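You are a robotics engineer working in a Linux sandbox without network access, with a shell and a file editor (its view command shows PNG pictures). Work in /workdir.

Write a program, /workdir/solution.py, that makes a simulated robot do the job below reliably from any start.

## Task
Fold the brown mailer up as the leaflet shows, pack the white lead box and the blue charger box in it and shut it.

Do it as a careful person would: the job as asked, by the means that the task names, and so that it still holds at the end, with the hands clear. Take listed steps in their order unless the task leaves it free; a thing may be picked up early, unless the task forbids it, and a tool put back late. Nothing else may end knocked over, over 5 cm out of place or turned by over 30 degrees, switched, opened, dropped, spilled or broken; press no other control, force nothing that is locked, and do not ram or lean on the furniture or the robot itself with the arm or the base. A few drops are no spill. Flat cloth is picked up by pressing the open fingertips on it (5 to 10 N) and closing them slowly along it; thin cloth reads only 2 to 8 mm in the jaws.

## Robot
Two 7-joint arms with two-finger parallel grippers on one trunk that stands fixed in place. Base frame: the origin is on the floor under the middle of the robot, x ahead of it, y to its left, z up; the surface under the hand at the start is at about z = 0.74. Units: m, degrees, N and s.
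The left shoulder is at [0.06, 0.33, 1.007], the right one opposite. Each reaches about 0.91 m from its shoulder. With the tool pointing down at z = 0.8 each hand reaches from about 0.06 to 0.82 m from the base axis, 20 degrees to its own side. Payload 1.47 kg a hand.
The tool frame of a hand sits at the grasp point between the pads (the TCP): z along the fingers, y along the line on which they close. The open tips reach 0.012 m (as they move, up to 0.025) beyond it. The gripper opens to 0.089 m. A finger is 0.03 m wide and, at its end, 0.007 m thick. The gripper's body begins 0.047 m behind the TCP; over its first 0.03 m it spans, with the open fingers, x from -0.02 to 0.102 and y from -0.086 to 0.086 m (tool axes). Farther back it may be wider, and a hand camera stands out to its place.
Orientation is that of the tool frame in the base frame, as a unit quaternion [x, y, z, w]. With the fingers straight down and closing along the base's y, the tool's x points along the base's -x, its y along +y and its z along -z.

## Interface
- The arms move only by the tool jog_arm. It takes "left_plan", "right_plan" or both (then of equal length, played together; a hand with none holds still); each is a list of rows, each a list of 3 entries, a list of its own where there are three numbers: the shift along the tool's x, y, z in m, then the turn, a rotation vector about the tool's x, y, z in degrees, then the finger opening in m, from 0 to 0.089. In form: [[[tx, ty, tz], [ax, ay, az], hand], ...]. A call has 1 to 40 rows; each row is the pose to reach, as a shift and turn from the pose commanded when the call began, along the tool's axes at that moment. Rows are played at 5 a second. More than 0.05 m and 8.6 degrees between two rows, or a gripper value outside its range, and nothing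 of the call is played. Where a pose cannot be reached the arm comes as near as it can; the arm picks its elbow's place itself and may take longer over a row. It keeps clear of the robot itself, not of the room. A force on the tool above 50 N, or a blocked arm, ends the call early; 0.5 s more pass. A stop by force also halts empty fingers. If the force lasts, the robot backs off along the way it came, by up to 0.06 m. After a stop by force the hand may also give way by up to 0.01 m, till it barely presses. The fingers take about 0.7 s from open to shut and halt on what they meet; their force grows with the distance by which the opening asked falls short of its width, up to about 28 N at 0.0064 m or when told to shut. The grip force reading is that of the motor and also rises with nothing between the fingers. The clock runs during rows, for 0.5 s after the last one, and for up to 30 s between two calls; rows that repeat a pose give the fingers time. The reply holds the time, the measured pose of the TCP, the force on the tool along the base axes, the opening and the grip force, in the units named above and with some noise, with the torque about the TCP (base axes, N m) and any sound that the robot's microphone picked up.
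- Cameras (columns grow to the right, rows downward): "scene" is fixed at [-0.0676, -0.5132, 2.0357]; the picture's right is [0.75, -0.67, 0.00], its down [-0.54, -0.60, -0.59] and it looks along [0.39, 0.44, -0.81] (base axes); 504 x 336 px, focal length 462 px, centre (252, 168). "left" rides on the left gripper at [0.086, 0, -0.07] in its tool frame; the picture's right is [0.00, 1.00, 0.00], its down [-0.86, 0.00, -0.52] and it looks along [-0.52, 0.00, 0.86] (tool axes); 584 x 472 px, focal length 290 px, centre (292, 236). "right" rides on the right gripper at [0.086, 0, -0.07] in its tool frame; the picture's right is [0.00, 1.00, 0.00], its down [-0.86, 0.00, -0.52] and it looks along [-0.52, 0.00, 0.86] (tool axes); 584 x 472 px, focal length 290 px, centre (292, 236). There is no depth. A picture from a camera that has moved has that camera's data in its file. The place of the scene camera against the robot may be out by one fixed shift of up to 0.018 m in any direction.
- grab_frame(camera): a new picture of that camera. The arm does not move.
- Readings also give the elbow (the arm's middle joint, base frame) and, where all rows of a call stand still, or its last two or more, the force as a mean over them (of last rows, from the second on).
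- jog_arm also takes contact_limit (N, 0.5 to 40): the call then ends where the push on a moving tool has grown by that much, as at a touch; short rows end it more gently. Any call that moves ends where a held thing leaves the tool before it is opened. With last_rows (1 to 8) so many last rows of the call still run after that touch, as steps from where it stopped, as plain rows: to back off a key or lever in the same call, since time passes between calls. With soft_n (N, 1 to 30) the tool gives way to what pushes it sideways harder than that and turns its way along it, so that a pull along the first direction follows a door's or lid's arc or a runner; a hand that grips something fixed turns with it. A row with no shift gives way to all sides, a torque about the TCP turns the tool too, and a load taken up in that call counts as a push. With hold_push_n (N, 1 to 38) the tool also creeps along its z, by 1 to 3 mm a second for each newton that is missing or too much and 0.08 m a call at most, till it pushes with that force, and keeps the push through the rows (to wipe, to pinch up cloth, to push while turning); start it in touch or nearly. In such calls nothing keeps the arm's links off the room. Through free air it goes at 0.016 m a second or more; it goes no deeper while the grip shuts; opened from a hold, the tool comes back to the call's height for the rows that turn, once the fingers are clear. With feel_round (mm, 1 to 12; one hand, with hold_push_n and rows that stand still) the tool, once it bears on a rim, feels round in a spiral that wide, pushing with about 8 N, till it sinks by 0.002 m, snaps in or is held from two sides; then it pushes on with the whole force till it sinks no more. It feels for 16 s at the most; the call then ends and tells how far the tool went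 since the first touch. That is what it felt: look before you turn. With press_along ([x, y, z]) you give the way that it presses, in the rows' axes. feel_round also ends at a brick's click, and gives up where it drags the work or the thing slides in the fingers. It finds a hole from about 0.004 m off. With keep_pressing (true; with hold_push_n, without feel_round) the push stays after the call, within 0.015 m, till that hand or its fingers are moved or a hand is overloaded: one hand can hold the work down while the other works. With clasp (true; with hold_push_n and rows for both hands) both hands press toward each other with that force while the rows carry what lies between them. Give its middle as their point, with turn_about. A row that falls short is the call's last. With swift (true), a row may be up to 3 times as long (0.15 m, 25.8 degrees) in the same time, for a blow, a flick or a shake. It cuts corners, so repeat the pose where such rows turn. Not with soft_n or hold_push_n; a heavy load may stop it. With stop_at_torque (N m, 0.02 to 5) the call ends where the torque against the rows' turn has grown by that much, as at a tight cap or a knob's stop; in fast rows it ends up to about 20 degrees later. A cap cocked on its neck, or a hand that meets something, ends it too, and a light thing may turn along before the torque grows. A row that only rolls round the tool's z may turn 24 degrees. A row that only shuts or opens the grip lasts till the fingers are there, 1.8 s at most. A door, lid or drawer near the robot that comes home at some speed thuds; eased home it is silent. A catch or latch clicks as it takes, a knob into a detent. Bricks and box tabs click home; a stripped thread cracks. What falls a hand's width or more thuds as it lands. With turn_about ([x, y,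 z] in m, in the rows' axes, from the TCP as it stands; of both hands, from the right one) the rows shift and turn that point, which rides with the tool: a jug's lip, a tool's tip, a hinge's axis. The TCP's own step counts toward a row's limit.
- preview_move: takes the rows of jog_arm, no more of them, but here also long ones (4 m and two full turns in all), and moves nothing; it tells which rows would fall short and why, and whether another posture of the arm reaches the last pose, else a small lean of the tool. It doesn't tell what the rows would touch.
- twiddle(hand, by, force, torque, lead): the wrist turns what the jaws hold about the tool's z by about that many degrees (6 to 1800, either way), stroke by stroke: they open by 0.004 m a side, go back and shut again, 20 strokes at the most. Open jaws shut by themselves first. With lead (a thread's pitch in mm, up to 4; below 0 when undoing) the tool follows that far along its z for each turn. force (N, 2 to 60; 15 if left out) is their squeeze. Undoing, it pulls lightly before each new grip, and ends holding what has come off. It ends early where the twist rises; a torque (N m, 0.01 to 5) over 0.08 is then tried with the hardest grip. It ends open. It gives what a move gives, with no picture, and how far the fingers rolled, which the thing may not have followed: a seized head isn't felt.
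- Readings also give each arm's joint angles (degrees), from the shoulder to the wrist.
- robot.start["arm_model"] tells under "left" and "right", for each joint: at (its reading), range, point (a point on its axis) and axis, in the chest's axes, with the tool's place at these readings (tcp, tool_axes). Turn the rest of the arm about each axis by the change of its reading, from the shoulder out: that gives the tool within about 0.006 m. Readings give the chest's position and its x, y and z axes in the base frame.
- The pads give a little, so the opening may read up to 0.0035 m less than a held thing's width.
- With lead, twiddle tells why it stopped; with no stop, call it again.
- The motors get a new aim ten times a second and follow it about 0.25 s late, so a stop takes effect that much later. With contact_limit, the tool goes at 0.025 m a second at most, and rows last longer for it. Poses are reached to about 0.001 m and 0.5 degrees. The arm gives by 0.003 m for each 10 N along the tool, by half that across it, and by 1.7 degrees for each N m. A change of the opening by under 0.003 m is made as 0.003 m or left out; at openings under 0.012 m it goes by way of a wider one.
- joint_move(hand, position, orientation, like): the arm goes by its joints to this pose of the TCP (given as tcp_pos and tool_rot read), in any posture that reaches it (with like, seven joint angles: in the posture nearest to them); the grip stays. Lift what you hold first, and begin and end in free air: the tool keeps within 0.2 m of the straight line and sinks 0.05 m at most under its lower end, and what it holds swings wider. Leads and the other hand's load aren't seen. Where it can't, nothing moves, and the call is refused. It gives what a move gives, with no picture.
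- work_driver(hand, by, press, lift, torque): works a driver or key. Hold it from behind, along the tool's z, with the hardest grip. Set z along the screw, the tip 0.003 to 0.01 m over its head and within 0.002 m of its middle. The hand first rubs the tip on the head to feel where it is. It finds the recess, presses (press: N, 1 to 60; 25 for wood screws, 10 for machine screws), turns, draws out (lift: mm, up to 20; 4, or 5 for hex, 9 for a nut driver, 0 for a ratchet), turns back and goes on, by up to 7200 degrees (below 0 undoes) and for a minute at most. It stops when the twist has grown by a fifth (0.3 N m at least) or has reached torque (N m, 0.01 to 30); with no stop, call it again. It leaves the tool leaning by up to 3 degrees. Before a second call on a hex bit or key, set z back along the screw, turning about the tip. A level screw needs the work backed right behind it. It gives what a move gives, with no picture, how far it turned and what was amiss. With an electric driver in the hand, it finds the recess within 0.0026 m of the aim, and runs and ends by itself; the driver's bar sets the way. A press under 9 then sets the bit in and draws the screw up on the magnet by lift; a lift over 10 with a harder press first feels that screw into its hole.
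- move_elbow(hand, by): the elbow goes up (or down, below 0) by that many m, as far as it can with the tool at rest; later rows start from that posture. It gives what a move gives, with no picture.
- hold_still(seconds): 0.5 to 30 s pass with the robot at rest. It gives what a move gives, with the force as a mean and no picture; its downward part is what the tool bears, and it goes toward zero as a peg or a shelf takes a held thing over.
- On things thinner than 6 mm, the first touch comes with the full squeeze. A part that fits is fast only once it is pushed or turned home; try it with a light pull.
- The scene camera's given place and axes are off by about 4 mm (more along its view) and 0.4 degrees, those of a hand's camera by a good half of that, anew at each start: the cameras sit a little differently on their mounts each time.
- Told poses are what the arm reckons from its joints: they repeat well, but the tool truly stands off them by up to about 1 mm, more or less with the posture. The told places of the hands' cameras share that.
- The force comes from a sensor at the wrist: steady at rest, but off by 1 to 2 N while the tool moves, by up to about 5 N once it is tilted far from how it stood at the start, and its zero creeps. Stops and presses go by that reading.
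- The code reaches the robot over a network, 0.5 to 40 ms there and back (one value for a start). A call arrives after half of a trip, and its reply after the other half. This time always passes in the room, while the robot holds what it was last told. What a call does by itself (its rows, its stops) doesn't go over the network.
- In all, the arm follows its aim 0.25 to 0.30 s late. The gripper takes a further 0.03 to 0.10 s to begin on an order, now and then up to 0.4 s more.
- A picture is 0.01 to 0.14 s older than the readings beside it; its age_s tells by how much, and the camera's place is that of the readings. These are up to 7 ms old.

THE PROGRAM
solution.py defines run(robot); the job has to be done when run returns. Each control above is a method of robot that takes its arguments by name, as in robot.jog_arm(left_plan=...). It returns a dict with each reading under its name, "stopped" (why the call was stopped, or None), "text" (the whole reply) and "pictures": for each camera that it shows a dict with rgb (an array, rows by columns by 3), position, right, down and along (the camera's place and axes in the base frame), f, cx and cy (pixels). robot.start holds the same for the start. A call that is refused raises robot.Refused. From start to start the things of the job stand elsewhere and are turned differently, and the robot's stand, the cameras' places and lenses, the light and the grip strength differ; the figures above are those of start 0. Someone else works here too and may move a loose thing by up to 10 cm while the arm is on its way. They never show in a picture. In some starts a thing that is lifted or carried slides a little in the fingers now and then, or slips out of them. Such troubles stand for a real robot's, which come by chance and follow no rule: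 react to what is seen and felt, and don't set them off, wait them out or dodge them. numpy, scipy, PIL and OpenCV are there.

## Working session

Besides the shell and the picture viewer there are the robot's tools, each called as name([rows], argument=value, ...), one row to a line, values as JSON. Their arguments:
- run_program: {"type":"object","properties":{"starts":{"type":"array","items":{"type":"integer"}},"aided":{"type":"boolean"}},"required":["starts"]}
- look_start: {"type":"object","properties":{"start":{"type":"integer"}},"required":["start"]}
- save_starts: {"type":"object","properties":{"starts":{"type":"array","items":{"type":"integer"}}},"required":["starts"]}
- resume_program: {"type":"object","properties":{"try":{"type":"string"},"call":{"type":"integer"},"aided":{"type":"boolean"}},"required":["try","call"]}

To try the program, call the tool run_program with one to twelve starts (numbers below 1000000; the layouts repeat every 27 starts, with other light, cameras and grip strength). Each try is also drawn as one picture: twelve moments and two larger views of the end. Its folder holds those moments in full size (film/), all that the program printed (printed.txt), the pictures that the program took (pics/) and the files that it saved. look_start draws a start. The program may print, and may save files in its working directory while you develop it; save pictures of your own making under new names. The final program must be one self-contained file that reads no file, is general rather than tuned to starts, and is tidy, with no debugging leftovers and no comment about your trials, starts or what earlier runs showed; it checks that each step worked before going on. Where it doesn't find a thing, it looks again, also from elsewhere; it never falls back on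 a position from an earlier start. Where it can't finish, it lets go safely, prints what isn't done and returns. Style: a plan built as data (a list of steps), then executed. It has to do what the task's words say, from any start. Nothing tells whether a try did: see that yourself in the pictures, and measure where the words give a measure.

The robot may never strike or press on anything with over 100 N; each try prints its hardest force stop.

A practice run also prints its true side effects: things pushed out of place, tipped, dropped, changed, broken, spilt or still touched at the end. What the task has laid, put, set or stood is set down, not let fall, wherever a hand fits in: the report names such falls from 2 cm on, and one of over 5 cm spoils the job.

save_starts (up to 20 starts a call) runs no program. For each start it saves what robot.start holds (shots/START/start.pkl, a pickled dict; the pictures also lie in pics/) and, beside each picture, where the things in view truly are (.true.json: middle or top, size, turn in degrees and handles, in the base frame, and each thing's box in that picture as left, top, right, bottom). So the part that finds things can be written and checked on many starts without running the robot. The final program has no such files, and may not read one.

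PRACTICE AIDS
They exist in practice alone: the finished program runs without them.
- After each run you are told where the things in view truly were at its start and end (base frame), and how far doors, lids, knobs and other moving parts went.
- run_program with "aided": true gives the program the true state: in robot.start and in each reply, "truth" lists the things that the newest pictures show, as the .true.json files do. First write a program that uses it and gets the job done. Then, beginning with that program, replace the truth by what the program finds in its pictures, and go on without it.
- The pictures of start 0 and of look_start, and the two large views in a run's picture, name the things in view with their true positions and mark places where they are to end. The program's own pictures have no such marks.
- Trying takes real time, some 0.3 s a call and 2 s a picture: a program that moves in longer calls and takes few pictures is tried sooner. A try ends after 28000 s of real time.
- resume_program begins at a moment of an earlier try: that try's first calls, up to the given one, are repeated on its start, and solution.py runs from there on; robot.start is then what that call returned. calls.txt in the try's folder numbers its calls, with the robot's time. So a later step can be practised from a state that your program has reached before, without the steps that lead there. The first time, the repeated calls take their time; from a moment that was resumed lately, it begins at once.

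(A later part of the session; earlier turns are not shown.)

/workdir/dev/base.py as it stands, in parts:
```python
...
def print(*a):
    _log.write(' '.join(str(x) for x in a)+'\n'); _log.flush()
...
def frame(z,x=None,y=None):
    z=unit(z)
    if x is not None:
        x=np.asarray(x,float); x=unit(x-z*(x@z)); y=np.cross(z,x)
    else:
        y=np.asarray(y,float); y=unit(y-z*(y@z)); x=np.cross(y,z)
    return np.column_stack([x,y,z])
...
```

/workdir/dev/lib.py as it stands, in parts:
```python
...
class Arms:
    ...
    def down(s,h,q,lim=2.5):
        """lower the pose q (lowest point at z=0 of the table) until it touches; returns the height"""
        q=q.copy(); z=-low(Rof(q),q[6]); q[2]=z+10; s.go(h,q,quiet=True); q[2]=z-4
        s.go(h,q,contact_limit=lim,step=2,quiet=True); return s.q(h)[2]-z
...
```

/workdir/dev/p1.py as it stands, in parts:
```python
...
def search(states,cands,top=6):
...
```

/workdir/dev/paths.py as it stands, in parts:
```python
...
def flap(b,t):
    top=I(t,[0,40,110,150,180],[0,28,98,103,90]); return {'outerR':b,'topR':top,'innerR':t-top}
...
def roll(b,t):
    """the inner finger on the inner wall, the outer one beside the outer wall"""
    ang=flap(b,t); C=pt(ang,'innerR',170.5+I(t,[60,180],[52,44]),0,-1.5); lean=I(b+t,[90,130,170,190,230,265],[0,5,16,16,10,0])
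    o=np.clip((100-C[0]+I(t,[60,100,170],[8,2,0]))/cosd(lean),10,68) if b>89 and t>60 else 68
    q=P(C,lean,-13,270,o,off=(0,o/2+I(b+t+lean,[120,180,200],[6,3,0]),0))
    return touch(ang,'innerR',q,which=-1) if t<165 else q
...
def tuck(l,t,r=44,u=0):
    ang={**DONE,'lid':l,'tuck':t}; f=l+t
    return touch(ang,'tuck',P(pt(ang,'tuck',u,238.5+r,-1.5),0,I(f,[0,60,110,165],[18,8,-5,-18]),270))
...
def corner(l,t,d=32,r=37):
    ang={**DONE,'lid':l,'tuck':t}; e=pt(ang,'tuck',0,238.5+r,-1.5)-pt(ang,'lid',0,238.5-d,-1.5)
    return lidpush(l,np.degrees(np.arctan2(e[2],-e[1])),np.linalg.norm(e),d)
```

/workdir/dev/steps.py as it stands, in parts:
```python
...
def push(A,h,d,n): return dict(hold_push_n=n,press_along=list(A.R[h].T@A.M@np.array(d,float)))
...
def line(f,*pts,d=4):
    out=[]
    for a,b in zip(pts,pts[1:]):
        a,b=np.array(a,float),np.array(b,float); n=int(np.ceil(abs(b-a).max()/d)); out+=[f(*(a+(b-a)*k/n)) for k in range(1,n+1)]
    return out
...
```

View /workdir/dev/m.png

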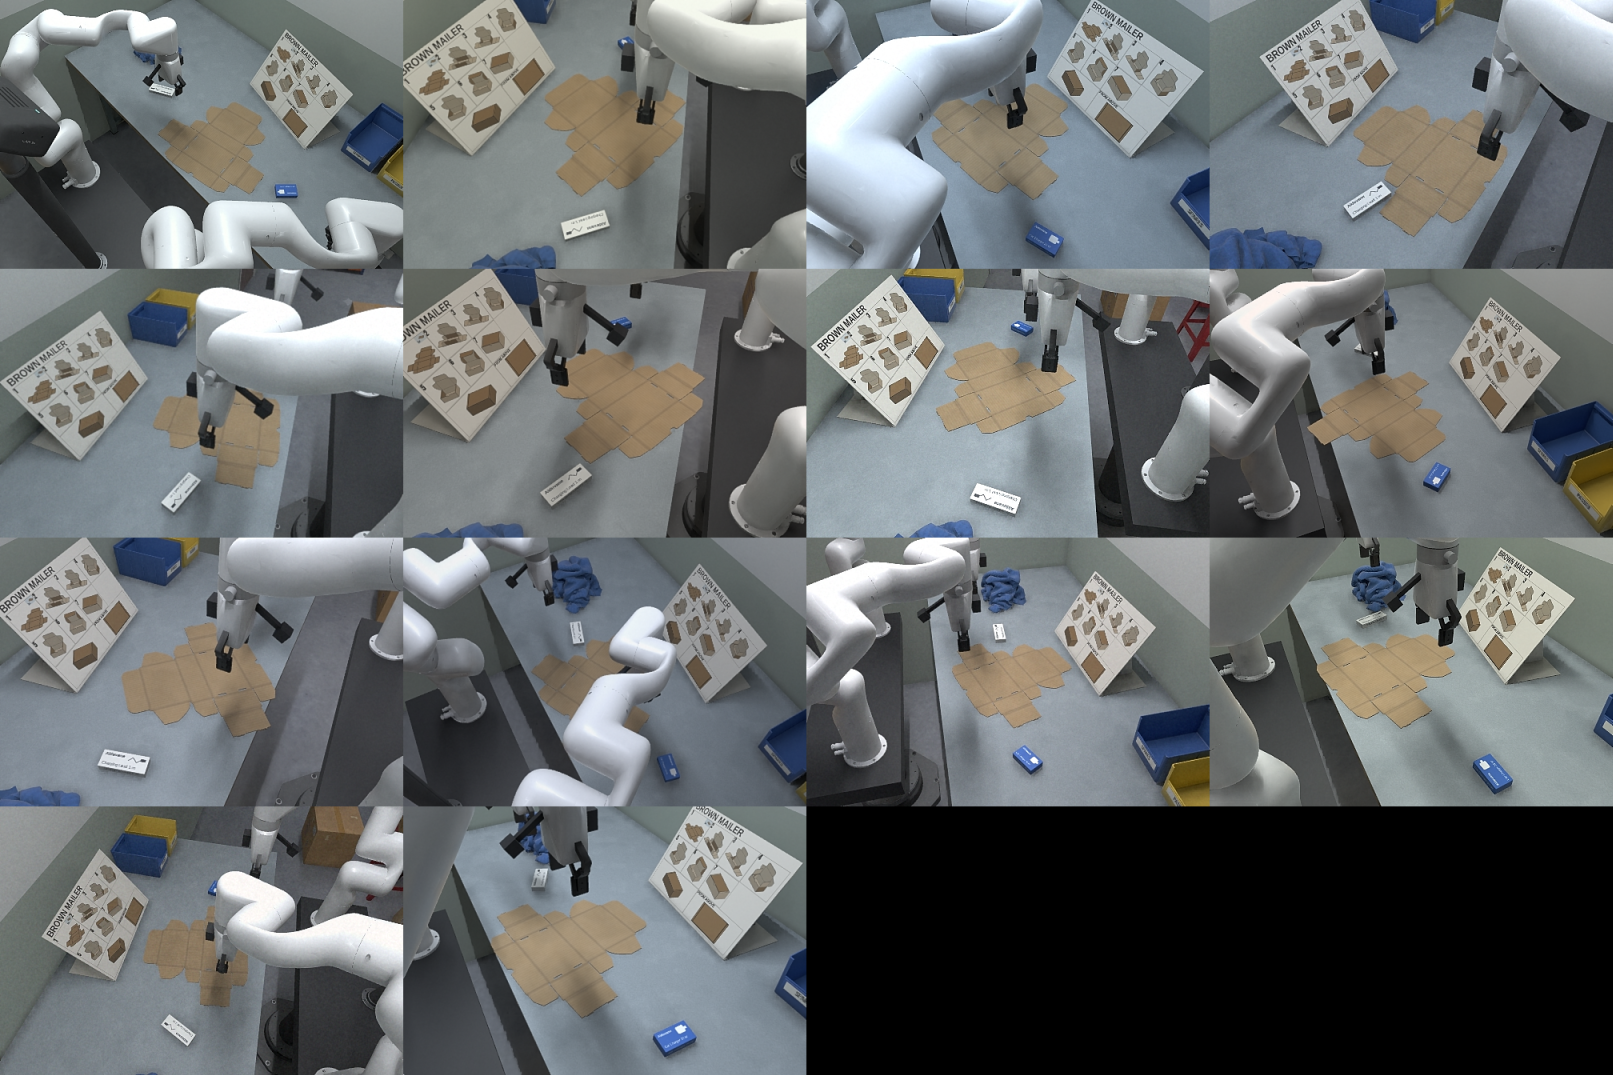

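```bash
cd /workdir/runs; for r in 034 038 040 044; do echo == $r; cut -c1-150 ${r}_start0/log.txt | grep -v '^frame' | sed 's/ j\[[^]]*\]//; s/ e\[[^]]*\]//' | head -32; done | cut -c1-130 | head -95
```

```text
== 034
  snap scene  MOVED [ -3. 433.] 1 tilt0
t30  l[ 0.3 35.5  7.3] F[ 2.2  0.2 28.6] o0   
t31  l[ 0.3 35.6  7.4] F[ 0.4  1.4 28.5] o0   
t42  r[  39.6 -106.7    0.4] F[ 1.6 -5.7  4.9] o36 |l F[ 1.  2. 28.]   
t45  r[  39.7 -106.5    0.3] F[ 0.5 -7.6  6.2] o36 |l F[ 0.  2. 28.]   
floor -2.0 edge [-0.3 -0.3 -2.6]
t47  r[  40.5 -103.7   18.7] F[-1.1 -6.7 -2.2] o36 |l F[ 1.  2. 30.]   front=16
t49  r[ 40.5 -92.7  43.4] F[ 1.5 -3.9 -1.7] o35 |l F[ 1.  2. 30.]   front=39
t53  r[38.6 -7.1 46.6] F[-0.2 -3.9  1. ] o35 |l F[ 1.  2. 29.]   front=131
  wait 5 [ 0.3 -3.3  1.3] front=131.6
t61  r[ 39.8 -63.  101. ] F[ 0.3 -0.3  0.4] o50 |l F[ 1.  2. 30.]   front=76
  wait 0.5 [ 0.5 -0.2  0.6] front=76.0
t72  l[-39.6  -0.4   7.8] F[ 1.7 -2.8 25.7] o0   
t73  l[-39.6  -0.4   7.9] F[ 1.   0.6 24.5] o0   
t81  r[101.  204.2   4.7] F[ 0.2 -0.   0.5] o44 |l F[ 1.  0. 25.]   
t83  r[ 96.9 192.4   5.8] F[0.2 1.3 2. ] o45 |l F[ 1.  0. 25.]   
floor -2.0 edge [ -6.  -11.2   2.8]
t86  r[ 92.5 162.6  54.2] F[ 0.2 -0.   0.3] o44 |l F[ 1.  1. 24.]   
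t89  r[ 94.8 134.3 108.4] F[0.4 0.1 0.5] o44 |l F[ 1.  1. 24.]   
t91  r[109.5  72.7 152.3] F[ 0.2 -0.1  0.7] o44 |l F[ 1.  1. 24.]   
  wait 3 [ 0.4 -0.   0.4] back=0.0 lid=-0.0
  wait 0.5 [0.  0.  0.3] back=0.0 lid=-0.0
== 038
  snap scene front=76 MOVED [ -2. 433.] 1 tilt0
t73  l[-40.   -4.7   8. ] F[ 1.2 -0.9 24.8] o0   
t82  r[103.4 202.7   2.6] F[-0.1  4.3  2.3] o45 |l F[ 1. -1. 25.]   
t84  r[103.9 200.5   2.6] F[1.6 7.5 1.3] o46 |l F[ 0. -2. 26.]   
floor -0.1 edge [ 1.  -3.1 -0.4]
t86  r[105.1 198.3  18.4] F[2.2 5.9 0.4] o45 |l F[-1. -3. 26.]   back=3 lid=3 MOVED [-1. -1.] -1 tilt0
t88  r[105.  195.4  35.8] F[2.1 6.3 0.4] o46 |l F[-0. -3. 26.]   wingR=2 back=7 lid=7 MOVED [-1. -1.] -1 tilt0
t89  r[105.5 190.3  52.8] F[1.9 6.1 0.7] o46 |l F[-0. -3. 26.]   back=11 lid=10 MOVED [-1. -1.] -1 tilt0
t91  r[105.8 184.   69. ] F[2.3 5.5 1. ] o46 |l F[-0. -3. 26.]   back=15 lid=13 MOVED [-1. -1.] -1 tilt0
t95  r[107.3 161.4 108.7] F[2.6 4.5 1.9] o45 |l F[-0. -3. 26.]   back=30 MOVED [-1. -1.] -1 tilt0
t97  r[109.5  46.8 156.9] F[-0.1  1.1  0.1] o44 |l F[-0. -2. 26.]   back=79 MOVED [-1. -1.] -1 tilt0
  wait 4 [0.  0.7 0.4] back=79.0 lid=11.2
  wait 0.5 [ 0.2 -0.3  0.5] back=36.4 lid=3.4
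t120  l[-205.3   -0.8    4.4] F[ 3.2 -2.3 19.7] o72    MOVED [-1. -1.] -1 tilt0
t121  l[-205.2   -1.3    4.3] F[-0.1 -1.1 20.5] o72    MOVED [-1. -1.] -1 tilt0
t127  r[114.9 -79.5  92.9] F[0.1 0.7 1.4] o44 |l F[ 0. -1. 20.]   wingR=5 lid=10
  wait 5 [-0.1 -0.1  1.5] back=36.4 lid=10.2
t137  r[165.4  80.1 183.4] F[ 0.5 -0.1  0.6] o70 |l F[-1. -1. 20.]   wingR=2 lid=4
  wait 0.5 [ 0.2 -0.2  0.6] back=36.4 lid=4.1
== 040
  snap scene fearR=86 front=69 back=64 bearR=84 lid=4 MOVED [ -5. 431.] 0 tilt0
t190  r[161.6 -34.2 121.7] F[-0.1 -0.5  0.4] o0 |l F[ 1. -2. 30.]   
   joints right [-94.5, 28.2, 117.3, 145.9, -21.9, 46.0, -140.9] -> [5.8, -11.6, -0.2, 143.6, -0.2, 48.3, -134.1]
t213  r[40.1  0.1  7.2] F[-3.1 -2.1 29.1] o0    MOVED [-6. -7.] 1 tilt0
t214  r[40.1  0.1  7. ] F[ 0.3 -1.6 29.3] o0    MOVED [-6. -7.] 1 tilt0
  snap scene 
t227  l[-62.7  35.4  24.2] F[-0.2 -0.3  0.5] o0 |r F[-0. -1. 29.]   bearL=145
  wait 5 [-0.7 -0.3 -0.2] bearL=144.0 front=68.7 back=65.2
  wait 0.5 [ 0.3  0.5 -0.3] bearL=84.0 front=68.7 back=65.1
t245  l[-63.8 -31.1  34.6] F[-0.3  0.7  0.4] o0 |r F[-0. -1. 29.]   fearL=149
  wait 5 [-0.1  0.5  0.1] fearL=148.7 front=69.5 back=65.1
  wait 0.5 [ 0.   0.3 -0.4] fearL=86.8 front=69.2 back=65.1
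   ANG fearR=86 front=69 back=65 bearR=84 fearL=87 bearL=84 lid=3 wingR=1
t256  l[-158.9  -35.1  119.8] F[ 0.2 -0.  -0.4] o0 |r F[-0. -1. 29.]   
t260  r[218.1   1.1 130.3] F[ 0.1 -0.1  0.3] o0   
  snap scene 
   joints left [-98.9, 31.9, 119.7, 149.1, -25.1, 46.3, -138.1] -> [8.0, -14.4, -4.9, 146.6, -1.5, 47.8, -134.7]
t278  l[-95.9   0.3  68.6] F[-0.1 -0.3  0.1] o64 touch  
t282  l[-96.2   0.7  53.2] F[-0.5  1.3  2. ] o9   front=90 back=75
   ANG fearR=86 front=90 back=75 bearR=84 fearL=87 bearL=84 lid=3 wingR=1
t284  l[-95.4  -0.3  47.4] F[ 1.1 -0.3 18. ] o13   front=92 back=83 MOVED [-0. -2.] 1 tilt0
  snap scene  MOVED [-0. -2.] 1 tilt0
  snap left  MOVED [-0. -2.] 1 tilt0
   ANG fearR=86 front=92 back=83 bearR=84 fearL=87 bearL=85 lid=3 wingR=1
t298  r[213.2  -0.1   2.9] F[ 3.6 -1.3  5.8] o43 |l F[-0. -1. 21.]   
t300  r[210.6   0.1   2.9] F[ 2.3 -1.1  5.9] o43 |l F[-0. -1. 21.]   
floor 0.1 edge [-2.6  0.1 -0.1]
t302  r[209.5  -1.   15.1] F[4.  0.1 0.3] o43 |l F[-1. -0. 19.]   innerR=3 topR=3 outerR=2 MOVED [-1.  0.] -1 tilt
t303  r[206.6  -0.9  30.8] F[ 3.6 -0.6  0.8] o43 |l F[-1. -1. 19.]   innerR=7 topR=7 outerR=5 MOVED [-1.  0.] -1
t305  r[202.1  -0.7  46.5] F[ 3.9 -1.2  0.9] o43 |l F[-1. -1. 19.]   innerR=10 topR=10 outerR=8 MOVED [-1.  0.] 
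t306  r[196.7  -0.4  61.9] F[ 0.2 -0.5  0.6] o42 |l F[-1. -2. 19.]   innerR=0 topR=0 outerR=0 MOVED [-1.  0.] -
t309  r[160.   -0.   96.9] F[ 0.1 -0.3  0.5] o42 |l F[-0. -2. 19.]    MOVED [-1.  0.] -1 tilt0
== 044
  snap scene bearR=84 fearR=86 fearL=86 bearL=86 MOVED [-11. 424.] 1 tilt0
t279  l[-39.7   0.5   7.5] F[ 1.4 -0.2 18.7] o0   front=69 back=64 lid=3
t288  r[211.8   0.2   3.3] F[ 2.2 -0.3  3. ] o45 |l F[ 1. -0. 19.]   
t291  r[209.4   0.2   3.1] F[ 6.8 -0.4  3.9] o46 |l F[ 1. -0. 19.]   
floor -0.1 edge [-3.9  0.2 -0.4]
t294  r[202.9  -0.1  35.8] F[ 6.1 -0.6  1.4] o45 |l F[-0. -1. 20.]   innerR=12 topR=12
  off [-4.2 -0.1 -1.4]
t296  r[185.4  -0.1  65.2] F[ 3.7 -1.5  2.2] o45 |l F[-0. -1. 20.]   innerR=16 topR=33 outerR=2
  wait 3 [ 3.2 -0.5  1.8] outerR=2.2 topR=33.3 innerR=16.0 fearR=85.8 bearR=83.5
t302  r[210.4   0.4  15.1] F[ 0.1 -0.2  0.3] o44 |l F[-0. -1. 19.]   innerR=4 topR=14 outerR=0
  wait 0.5 [-0.  -0.7  0.5] outerR=0.1 topR=14.5 innerR=3.8 fearR=85.8 bearR=83.5
t305  r[172.2   0.4  55.7] F[ 1.9 -0.7  0.8] o44 |l F[-0. -1. 20.]   innerR=14 topR=32 outerR=10
   ANG innerR=14 wingR=1 topR=32 bearR=84 fearR=86 outerR=10 fearL=86 bearL=86 front=69 back=64 lid=3
t309  r[132.1   0.9 108.1] F[ 1.6 -1.   1.1] o44 |l F[-0. -1. 20.]   innerR=11 topR=27 outerR=44
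t311  r[ 46.8   0.6 118.2] F[ 1.1 -1.4  2. ] o44 |l F[ 0. -1. 20.]   outerR=90 bearR=92 fearR=92
t312  r[ 34.7   1.2 108.7] F[0.5 0.1 2.8] o44 |l F[-0. -1. 20.]   innerR=16 topR=35 outerR=93 bearR=100 fearR=101
  wait 5 [ 0.4 -0.6  2.7] outerR=93.6 topR=35.5 innerR=15.5 fearR=101.9 bearR=101.1
t320  r[143.6   0.3 164.3] F[ 0.3 -0.5  0.5] o44 |l F[-0. -1. 20.]   innerR=5 topR=18 fearR=86
```

```bash
mkdir -p /workdir/src && cd /workdir/src && cat > a_model.py <<'E'
"""Fold the brown mailer, pack the two boxes in it and shut it.

One hand holds the card while the other bends a crease past its angle, so that it
springs back to about square. After each step the hand cameras fit a model of the
card to its outline; that gives its place and shows whether the step worked.

Lengths are in mm, angles in degrees. The mailer's frame has its origin on the bench
under the middle of the base panel, u to the right, v toward the lid and z up.
A hand pose is [u, v, z, lean_u, lean_v, cam, opening]: the middle of the fingertips,
the lean of the hand from upright, the bearing of its camera and the finger opening.
Poses are written for the right hand; the left hand plays them mirrored.
"""
import re
from collections import namedtuple

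import cv2
import numpy as np
from scipy.spatial.transform import Rotation

HANDS = ('left', 'right')
SIDE = {'left': -1, 'right': 1}
OTHER = {'left': 'right', 'right': 'left'}
BENCH_Z = 740.0
UP = np.array([0.0, 0.0, 1.0])
ramp = np.interp


class Trouble(Exception):
    """A step did not go as it should."""


# ------------------------------------------------------------------ geometry

def sin(degrees):
    return np.sin(np.radians(degrees))


def cos(degrees):
    return np.cos(np.radians(degrees))


def bearing(x, y):
    return np.degrees(np.arctan2(y, x))


def heading(degrees):
    return np.array([cos(degrees), sin(degrees), 0.0])


def wrap(degrees, period=360):
    return (degrees + period / 2) % period - period / 2


def unit(vector):
    return np.asarray(vector, float) / np.linalg.norm(vector)


def turn(axis, degrees):
    return cv2.Rodrigues(unit(axis) * np.radians(degrees))[0]


def axes_from(z, x):
    """Right-handed axes with this z, and an x as near to the given one as may be."""
    z = unit(z)
    x = unit(x - z * (x @ z))
    return np.column_stack([x, np.cross(z, x), z])


def grid(*ranges):
    return np.stack(np.meshgrid(*ranges, indexing='ij'), -1).reshape(-1, len(ranges)).astype(float)


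def rectangle(u0, u1, v0, v1):
    return [(u0, v0), (u1, v0), (u1, v1), (u0, v1)]


def distance_to(outline, points):
    """Distance of each 2D point from a convex polygon; 0 inside it."""
    corners = np.array(outline, float)
    sides = np.roll(corners, -1, 0) - corners
    offsets = points[:, None, :2] - corners
    along = np.clip((offsets * sides).sum(-1) / (sides * sides).sum(-1), 0, 1)
    distance = np.linalg.norm(offsets - along[..., None] * sides, axis=-1).min(1)
    cross = sides[:, 0] * offsets[..., 1] - sides[:, 1] * offsets[..., 0]
    return np.where((cross >= 0).all(1) | (cross <= 0).all(1), 0, distance)


# ------------------------------------------------------------------ the card

Panel = namedtuple('Panel', 'parent pivot axis outline')
HALF_CARD = 1.5
LID_END = 238.5


def cut_blank():
    """The panels of the flat blank, each hinged to one listed before it."""
    panels = {
        'base': Panel(None, None, None, rectangle(-98, 98, -59, 59)),
        'front': Panel('base', (0, -59), (-1, 0), rectangle(-95.3, 95.3, -124, -59)),
        'back': Panel('base', (0, 59), (1, 0), rectangle(-95.3, 95.3, 59, 123.3)),
        'lid': Panel('back', (0, 123.3), (1, 0), rectangle(-88, 88, 123.3, LID_END)),
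        'tuck': Panel('lid', (0, LID_END), (1, 0), [
            (-83, LID_END), (83, LID_END), (83, 276), (77, 290), (62, 297), (-62, 297), (-77, 290), (-83, 276)]),
    }
    ear = [(95.3, 62), (147, 62), (151, 66), (151, 107), (128, 121.3), (95.3, 121.3)]
    wing = [(87.5, 125), (100, 127), (120, 140), (135, 158), (145, 174), (145, 212), (87.5, 232)]
    for side, sign in SIDE.items():
        for name, parent, outline in (
                ('front ear', 'front', [(u, -v) for u, v in ear]),
                ('back ear', 'back', ear),
                ('outer', 'base', rectangle(98, 163.5, -61, 61)),
                ('top', f'outer {side}', rectangle(163.5, 170.5, -57, 57)),
                ('inner', f'top {side}', [(170.5, -57), (235, -54), (235, 54), (170.5, 57)]),
                ('wing', 'lid', wing)):
            outline = [(sign * u, v) for u, v in outline]
            panels[f'{name} {side}'] = Panel(parent, (outline[0][0], 0), (0, -sign), outline)
    return panels


PANELS = cut_blank()
CREASES = [name for name in PANELS if name != 'base']


def placements(angles):
    """Rotation and shift of each panel in the mailer's frame at these crease angles."""
    placed = {'base': (np.eye(3), HALF_CARD * UP)}
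    for name in CREASES:
        parent, pivot, axis, _ = PANELS[name]
        rotation, shift = placed[parent]
        fold, pivot = turn([*axis, 0], angles.get(name, 0)), np.array([*pivot, 0.0])
        placed[name] = rotation @ fold, shift + rotation @ (pivot - fold @ pivot)
    return placed


def on_card(angles, panel, u, v, w=0):
    """Where a point of the flat blank, w above the card's middle, comes to lie."""
    rotation, shift = placements(angles)[panel]
    return rotation @ [u, v, w] + shift


# ------------------------------------------------------------------ hand poses

def tip_length(opening):
    """How far the fingertips reach beyond the TCP."""
    return np.sqrt(55 ** 2 - (opening / 2 - 9) ** 2) - 30


def finger_points(opening):
    """Points of both fingers in tool axes, from the middle of the tips."""
    across, pad = np.linspace(-15, 15, 11), opening / 2
    finger = np.vstack([grid(across, [pad, pad + 6], np.linspace(-12, 0, 5)),
                        grid(across, [pad, pad + 12.5], np.linspace(-42, -12, 9))])
    return np.vstack([finger, finger * [1, -1, 1]])


def tool_axes(pose):
    upright = axes_from(-UP, heading(pose[5]))
    return cv2.Rodrigues(np.radians([-pose[4], pose[3], 0.0]))[0] @ upright


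def pose_at(point, lean_u=0, lean_v=0, cam=270, opening=0, pad=0):
    """The pose that puts the tips, or the place `pad` beside their middle along y, at a point."""
    pose = np.array([*point, lean_u, lean_v, cam, opening], float)
    pose[:3] -= tool_axes(pose)[:, 1] * pad
    return pose


def pose_from(point, axes, near_cam, opening):
    up = -axes[:, 2]
    lean = np.degrees(np.arccos(np.clip(up[2], -1, 1))) * heading(bearing(up[0], up[1]))
    x = cv2.Rodrigues(np.radians([lean[1], -lean[0], 0.0]))[0] @ axes[:, 0]
    return np.array([*point, *lean[:2], near_cam + wrap(bearing(x[0], x[1]) - near_cam), opening])


def moved(pose, u=0, v=0, z=0):
    return pose + [u, v, z, 0, 0, 0, 0]


def opened(pose, opening):
    return np.r_[pose[:6], opening]


def resting(pose, z=0):
    """The pose raised or lowered until the lowest corner of a finger is at z."""
    return moved(pose, z=z - pose[2] - (finger_points(pose[6]) @ tool_axes(pose)[2]).min())


def touching(angles, panel, pose, finger=0):
    """The pose moved square to a panel until the outer (1), inner (-1) or either finger meets its outside."""
    rotation, shift = placements(angles)[panel]
    axes, points = tool_axes(pose), finger_points(pose[6])
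    points = points[points[:, 1] * axes[0, 1] * finger >= 0]
    local = (points @ axes.T + pose[:3] - shift) @ rotation
    over = distance_to(PANELS[panel].outline, local) < 1
    return moved(pose, *rotation[:, 2] * (-local[over, 2].max() - HALF_CARD)) if over.any() else pose


def trace(path, *corners, step=4):
    """Poses of a path whose arguments run through these corners, the first one left out."""
    corners = [np.atleast_1d(corner).astype(float) for corner in corners]
    return [path(*arguments) for a, b in zip(corners, corners[1:])
            for arguments in np.linspace(a, b, int(np.ceil(abs(b - a).max() / step)) + 1)[1:]]


E
cat > b_paths.py <<'E'
# ------------------------------------------------------------------ paths of the folding hand

class Edge(namedtuple('Edge', 'point outward lies radius cam')):
    """A free edge of the flat blank, by which one rubber pad lifts a flap.

    outward is the bearing of the edge's normal, lies that of the flap from its crease."""

    def pose(self, angle, lean, overlap, depth, opening, sway=0):
        """The pad on the edge, `overlap` toward the crease and with its tip `depth` past the card."""
        outward, lies = heading(self.outward), heading(self.lies)
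        along = lies * cos(angle) + UP * sin(angle)
        under = lies * sin(angle) - UP * cos(angle)
        x = turn(np.cross(lies, UP), angle) @ heading(self.cam)
        up = outward * sin(lean) + UP * cos(lean)
        up = unit(up - x * (up @ x))
        axes = axes_from(-up, x)
        pad = np.sign(axes[:, 1] @ outward)
        axes = turn(axes[:, 1] * pad, sway) @ axes
        point = (np.array([*self.point, HALF_CARD]) - lies * self.radius + (self.radius - overlap) * along
                 - depth * (along if angle + lean > 90 else up)
                 + under * (HALF_CARD + 15 * abs(axes[:, 0] @ under) * ramp(angle + lean, [80, 100], [0, 1])))
        return pose_from(point - axes[:, 1] * pad * opening / 2, axes, self.cam, opening)


FRONT_EDGE = Edge((40, -124), 270, 270, 65, 0)
WING_EDGE = Edge((110, 224.2), 71, 90, 165.2, -19)
SIDE_EDGE = Edge((235, 0), 0, 0, 68, 90)


def front_path(angle, overlap=0):
    return FRONT_EDGE.pose(angle, ramp(angle, [10, 45, 90, 134], [7, 15, 10, 0]), overlap,
                           ramp(angle, [50, 80], [-0.8, 11]), 36, ramp(angle, [45, 100], [0, -20]))


def back_path(angle, overlap=0, depth=None, opening=44):
    """The back wall is raised by the far edge of a lid wing."""
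    return WING_EDGE.pose(angle, ramp(angle, [20, 60, 138], [6, 22, -10]), overlap,
                          depth or ramp(angle, [45, 70], [-0.7, 14]), opening, ramp(angle, [50, 80], [0, 4]))


def side_path(angle, overlap=0, depth=-0.8):
    """The side panel is lifted by its end, which bends its two outermost creases."""
    return SIDE_EDGE.pose(angle, ramp(angle, [10, 45], [7, 22]), overlap, depth, 44)


def ear_path(wall, angle, wall_angle=78):
    """The shut fingers push an ear of the front or back wall inward."""
    ear = f'{wall} ear right'
    angles = {wall: wall_angle, ear: angle}
    reach = 95.3 + ramp(angle, [0, 90, 150], [38, 36, 42])
    if wall == 'back':
        at = [0, 30, 60, 90, 120, 150, 165]
        pose = pose_at([*on_card(angles, ear, reach, 81, -8)[:2], 22],
                       ramp(angle, at, [50, 50, 47, 35, 30, 20, 10]),
                       ramp(angle, at, [20, 7, -11, -25, -27, -32, -38]),
                       ramp(angle, at, [240, 233, 230, 240, 240, 250, 260]))
    else:
        pose = pose_at([*on_card(angles, ear, reach, -81, -8)[:2], 32], 10)
    return touching(angles, ear, pose)


def side_angles(outer, roll):
    """The side panel's creases, with `roll` shared between the two at the wall's top."""
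    top = ramp(roll, [0, 40, 110, 150, 180], [0, 28, 98, 103, 90])
    return {'outer right': outer, 'top right': top, 'inner right': roll - top}


def raise_path(outer, roll):
    """The outer finger carries the side panel up and over."""
    angles = side_angles(outer, roll)
    pose = pose_at(on_card(angles, 'inner right', 217, 0, -HALF_CARD),
                   ramp(outer + roll, [90, 150], [22, 28]), 0, 90, 44, pad=22)
    return touching(angles, 'inner right', pose, finger=1)


def roll_path(outer, roll):
    """The inner finger rolls the inner wall down while the other one stays outside the outer wall."""
    angles = side_angles(outer, roll)
    point = on_card(angles, 'inner right', 170.5 + ramp(roll, [60, 180], [52, 44]), 0, -HALF_CARD)
    lean = ramp(outer + roll, [90, 130, 170, 190, 230, 265], [0, 5, 16, 16, 10, 0])
    opening = 68
    if outer > 89 and roll > 60:
        opening = np.clip((100 - point[0] + ramp(roll, [60, 100, 170], [8, 2, 0])) / cos(lean), 10, 68)
    pose = pose_at(point, lean, -13, 270, opening,
                   pad=opening / 2 + ramp(outer + roll + lean, [120, 180, 200], [6, 3, 0]))
    return touching(angles, 'inner right', pose, finger=-1) if roll < 165 else pose


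def draw_ears_path(top, depth):
    """The open fingers go down over both ears and close, which draws front and back wall upright."""
    return pose_at((100, 0, top - depth - ramp(depth, [0, 3, 10], [0, 3, 0])),
                   0, ramp(depth, [10, 20], [0, -3]), 0, ramp(depth, [3, 20], [89, 30]))


def wing_path(angle):
    """The shut fingers fold a wing against the standing lid, which gives a little."""
    angles = {'back': 89, 'lid': ramp(angle, [0, 20, 60, 100, 130], [0, 7, 7, 0, -8]), 'wing right': angle}
    pose = pose_at(on_card(angles, 'wing right', 87.5 + ramp(angle, [0, 90, 150], [46, 42, 44]), 190, -10),
                   ramp(angle, [0, 60, 100, 160], [15, 25, 25, 8]),
                   ramp(angle, [0, 45, 90, 160], [6, -10, -32, -42]),
                   ramp(angle, [0, 30, 90, 160], [225, 222, 205, 235]))
    return touching(angles, 'wing right', pose)


def tuck_path(angle, opening=0):
    """The tuck is pinched from the side and rolled about its crease."""
    angles = {'back': 89.5, 'tuck': angle}
    rotation = placements(angles)['tuck'][0]
    axes = axes_from(-rotation @ heading(20), rotation @ heading(-70))
    return pose_from(on_card(angles, 'tuck', 62, LID_END + 38) + 1.5 * UP, axes, 30, opening)


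def lid_path(lid, lean, opening):
    """The rear finger on the outside of the lid."""
    point = on_card({'back': 89.5, 'lid': lid}, 'lid', 25, LID_END - 32, -HALF_CARD)
    return pose_at(point, 0, lean, 180, opening, pad=opening / 2)


def lid_and_tuck_path(lid, tuck):
    """The rear finger on the lid, the front one on the tuck."""
    angles = {'back': 89.5, 'lid': lid, 'tuck': tuck}
    span = on_card(angles, 'tuck', 0, LID_END + 37, -HALF_CARD) - on_card(angles, 'lid', 0, LID_END - 32, -HALF_CARD)
    return lid_path(lid, bearing(-span[1], span[2]), np.linalg.norm(span))


E
cat > d_arms.py <<'E'
# ------------------------------------------------------------------ the arms

SHOULDER = np.array([60.0, 330.0])


class Arms:
    """Moves the hands through poses given in the mailer's frame."""

    def __init__(self, robot):
        self.robot, self.reply = robot, robot.start
        self.tcp, self.axes, self.cam, self.preload = {}, {}, {}, {}
        self.opening = {hand: self.gap(hand) for hand in HANDS}
        self.set_frame(420, 0, -90)
        for hand in HANDS:
            self.take_reading(hand)
            self.cam[hand] = 90 - self.reply[f'{hand}_joint angles'][6]

    def set_frame(self, x, y, yaw):
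        self.origin, self.frame = np.array([x, y, BENCH_Z]), turn(UP, yaw)

    def own_axes(self, hand):
        """The mailer's axes as this hand uses them: mirrored for the left one."""
        return self.frame * [SIDE[hand], 1, 1]

    def reading(self, hand):
        return (1000 * np.array(self.reply[f'{hand}_tcp_pos']),
                Rotation.from_quat(self.reply[f'{hand}_tool_rot']).as_matrix())

    def take_reading(self, hand):
        self.tcp[hand], self.axes[hand] = self.reading(hand)

    def gap(self, hand):
        return min(89.0, 1000 * self.reply[f'{hand}_opening'])

    def force(self, hand):
        return self.own_axes(hand).T @ self.reply[f'{hand}_contact_force']

    def pose(self, hand):
        """The pose last commanded."""
        own, axes, opening = self.own_axes(hand), self.axes[hand], self.opening[hand]
        tips = own.T @ (self.tcp[hand] + axes[:, 2] * tip_length(opening) - self.origin)
        return pose_from(tips, own.T @ axes * [1, SIDE[hand], 1], self.cam[hand], opening)

    def target(self, hand, pose):
        """TCP, tool axes and opening of a pose in the base frame."""
        own = self.own_axes(hand)
        axes = own @ tool_axes(pose) * [1, SIDE[hand], 1]
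        return self.origin + own @ pose[:3] - axes[:, 2] * tip_length(pose[6]), axes, pose[6]

    def row(self, hand, tcp, axes, opening):
        tool = self.axes[hand].T
        return [(tool @ (tcp - self.tcp[hand]) / 1000).tolist(),
                Rotation.from_matrix(tool @ axes).as_rotvec(degrees=True).tolist(),
                float(np.clip(opening, 0, 89)) / 1000]

    def play(self, targets, **options):
        """Play a list of targets for each hand. True if a touch ended it early."""
        done, count = 0, len(next(iter(targets.values())))
        while done < count:
            part = {hand: rows[done:done + 40] for hand, rows in targets.items()}
            plans = {f'{hand}_plan': [self.row(hand, *row) for row in rows] for hand, rows in part.items()}
            self.reply = self.robot.jog_arm(**plans, **options)
            text, stopped = self.reply['text'], self.reply['stopped']
            short = 'out of reach' in text
            for hand, rows in part.items():
                self.tcp[hand], self.axes[hand], self.opening[hand] = rows[-1]
                if stopped or short or 'hold_push_n' in options or np.linalg.norm(self.force(hand)) < 1.2:
                    self.take_reading(hand)
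            if short:
                raise Trouble('a pose is out of reach')
            if not stopped:
                done += 40
            elif 'held thing left' in text:
                # Card that leaves a pad also ends a call; the path goes on from there.
                done += max(1, int(re.search(r'stopped in row (\d+)', text)[1]) - 2)
            elif 'contact_limit' in options:
                return True
            else:
                raise Trouble('a hand met something hard')
        return False

    def move(self, hand, *way, step=35, **options):
        """Go through these poses in straight pieces. True if a touch ended it early."""
        poses = [self.pose(hand)]
        for pose in way:
            change = pose - poses[-1]
            angle = Rotation.from_matrix(tool_axes(pose).T @ tool_axes(poses[-1])).magnitude()
            rows = max(1, np.linalg.norm(change[:3]) / step, np.linalg.norm(change[3:6]) / 7.5, np.degrees(angle) / 7.5)
            poses += list(np.linspace(poses[-1], pose, int(np.ceil(rows - 0.001)) + 1)[1:])
        self.cam[hand] = poses[-1][5]
        return self.play({hand: [self.target(hand, pose) for pose in poses[1:]]}, **options)

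    def jump(self, hand, pose):
        """Go by the joints to a pose in free air, with the elbow straight above the arm's line."""
        tcp, axes, _ = self.target(hand, opened(pose, self.opening[hand]))
        swing = bearing(tcp[0] - SHOULDER[0], SHOULDER[1] + SIDE[hand] * tcp[1])
        self.reply = self.robot.joint_move(
            hand=hand, position=(tcp / 1000).tolist(), orientation=Rotation.from_matrix(axes).as_quat().tolist(),
            like=[float(swing), 0, 0, 135, 0, 45, float(swing + 90 - pose[5])])
        self.take_reading(hand)
        self.cam[hand] = pose[5]

    def wait(self, seconds):
        self.reply = self.robot.hold_still(seconds=seconds)

    def pushing(self, hand, direction, newtons):
        """Options for a move that keeps up a push."""
        along = self.axes[hand].T @ self.own_axes(hand) @ direction
        return {'hold_push_n': newtons, 'press_along': along.tolist()}

    def touch_down(self, hand, pose, z=0):
        """Lower the fingers on to a surface near the height z, and tell where it is."""
        self.move(hand, resting(pose, z + 30))
        if self.move(hand, resting(pose, z + 10), step=4, contact_limit=8):
            raise Trouble('something lies under the hand')
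        self.move(hand, resting(pose, z - 5), step=2, contact_limit=2.5)
        return self.pose(hand)[2] - resting(pose)[2]

    def press(self, hand, newtons, sideways=(0, 0)):
        """Keep pressing down. The arm bends under the load; a small shift makes up for that."""
        options = dict(self.pushing(hand, -UP, newtons), keep_pressing=True)
        shoulder = np.r_[SHOULDER * [1, -SIDE[hand]] - self.tcp[hand][:2], 0]
        shift = unit(self.own_axes(hand).T @ shoulder)[:2] * 0.27 * newtons + 0.6 * np.array(sideways)
        start = self.pose(hand)
        self.move(hand, *[moved(start, *shift * share) for share in ramp(range(10), [3, 7], [0, 1])], **options)
        trim = 0.55 * (self.force(hand)[:2] + sideways)
        if np.linalg.norm(trim) > 1.7:
            self.move(hand, *[moved(self.pose(hand), *trim)] * 3, **options)
            shift = shift + trim
        self.preload[hand] = np.r_[-shift, 0.4 * newtons]

    def rise(self, hand, by):
        """Go straight up, first taking the bend of a press out of the arm."""
        start, unload = self.pose(hand), self.preload.pop(hand, np.zeros(3))
        ease = [moved(start, *unload * share) for share in (0.3, 0.6, 0.9, 1.2) if unload.any()]
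        self.move(hand, *ease, moved(start, *unload + by * UP))


E
python3 - <<'E'
src=open('a_model.py').read()+open('b_paths.py').read()
g={}; exec(src,g)
import sys; sys.path.insert(0,'/workdir/dev'); import paths as p, numpy as np
from steps import *
E
cd /workdir/src; python3 - <<'E'
import sys,numpy as np
g={}; exec(open('a_model.py').read()+open('b_paths.py').read(),g)
sys.path.insert(0,'/workdir/dev'); import paths as p
def cmp(n,a,b,args): print(n,np.round(max(abs(a(*x)-b(*x)).max() for x in args),2))
R=lambda a,b:[(x,) for x in range(a,b,7)]
cmp('front',g['front_path'],p.front,R(0,135)); cmp('back',g['back_path'],p.back,R(0,143)); cmp('side',g['side_path'],p.side,R(0,66))
cmp('bear',lambda a:g['ear_path']('back',a),lambda a:p.ear('bearR',a),R(-15,156)); cmp('fear',lambda a:g['ear_path']('front',a),lambda a:p.ear('fearR',a),R(-15,156))
cmp('over',g['raise_path'],p.over,[(b,40) for b in range(5,92,5)]+[(92,55)]); cmp('roll',g['roll_path'],p.roll,[(90,t) for t in range(45,181,5)]+[(50,25)])
cmp('wing',g['wing_path'],p.wing,R(-18,166)); cmp('tuck',g['tuck_path'],p.twist,R(0,96))
print(g['lid_and_tuck_path'](52,113),p.corner(52,113))
E
rm -f /workdir/src/log.txt
```

```text
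front 0.0
back 0.0
side 0.0
bear 0.0
fear 0.21
over 0.0
roll 0.16
wing 0.0
tuck 1.5
[ 25.         -23.27335975 110.51122512   0.         -23.86555978
 180.          40.79891521] [-1.06801957e-16 -2.32733597e+01  1.10511225e+02  0.00000000e+00
 -2.38655598e+01  0.00000000e+00  4.07989152e+01]
```

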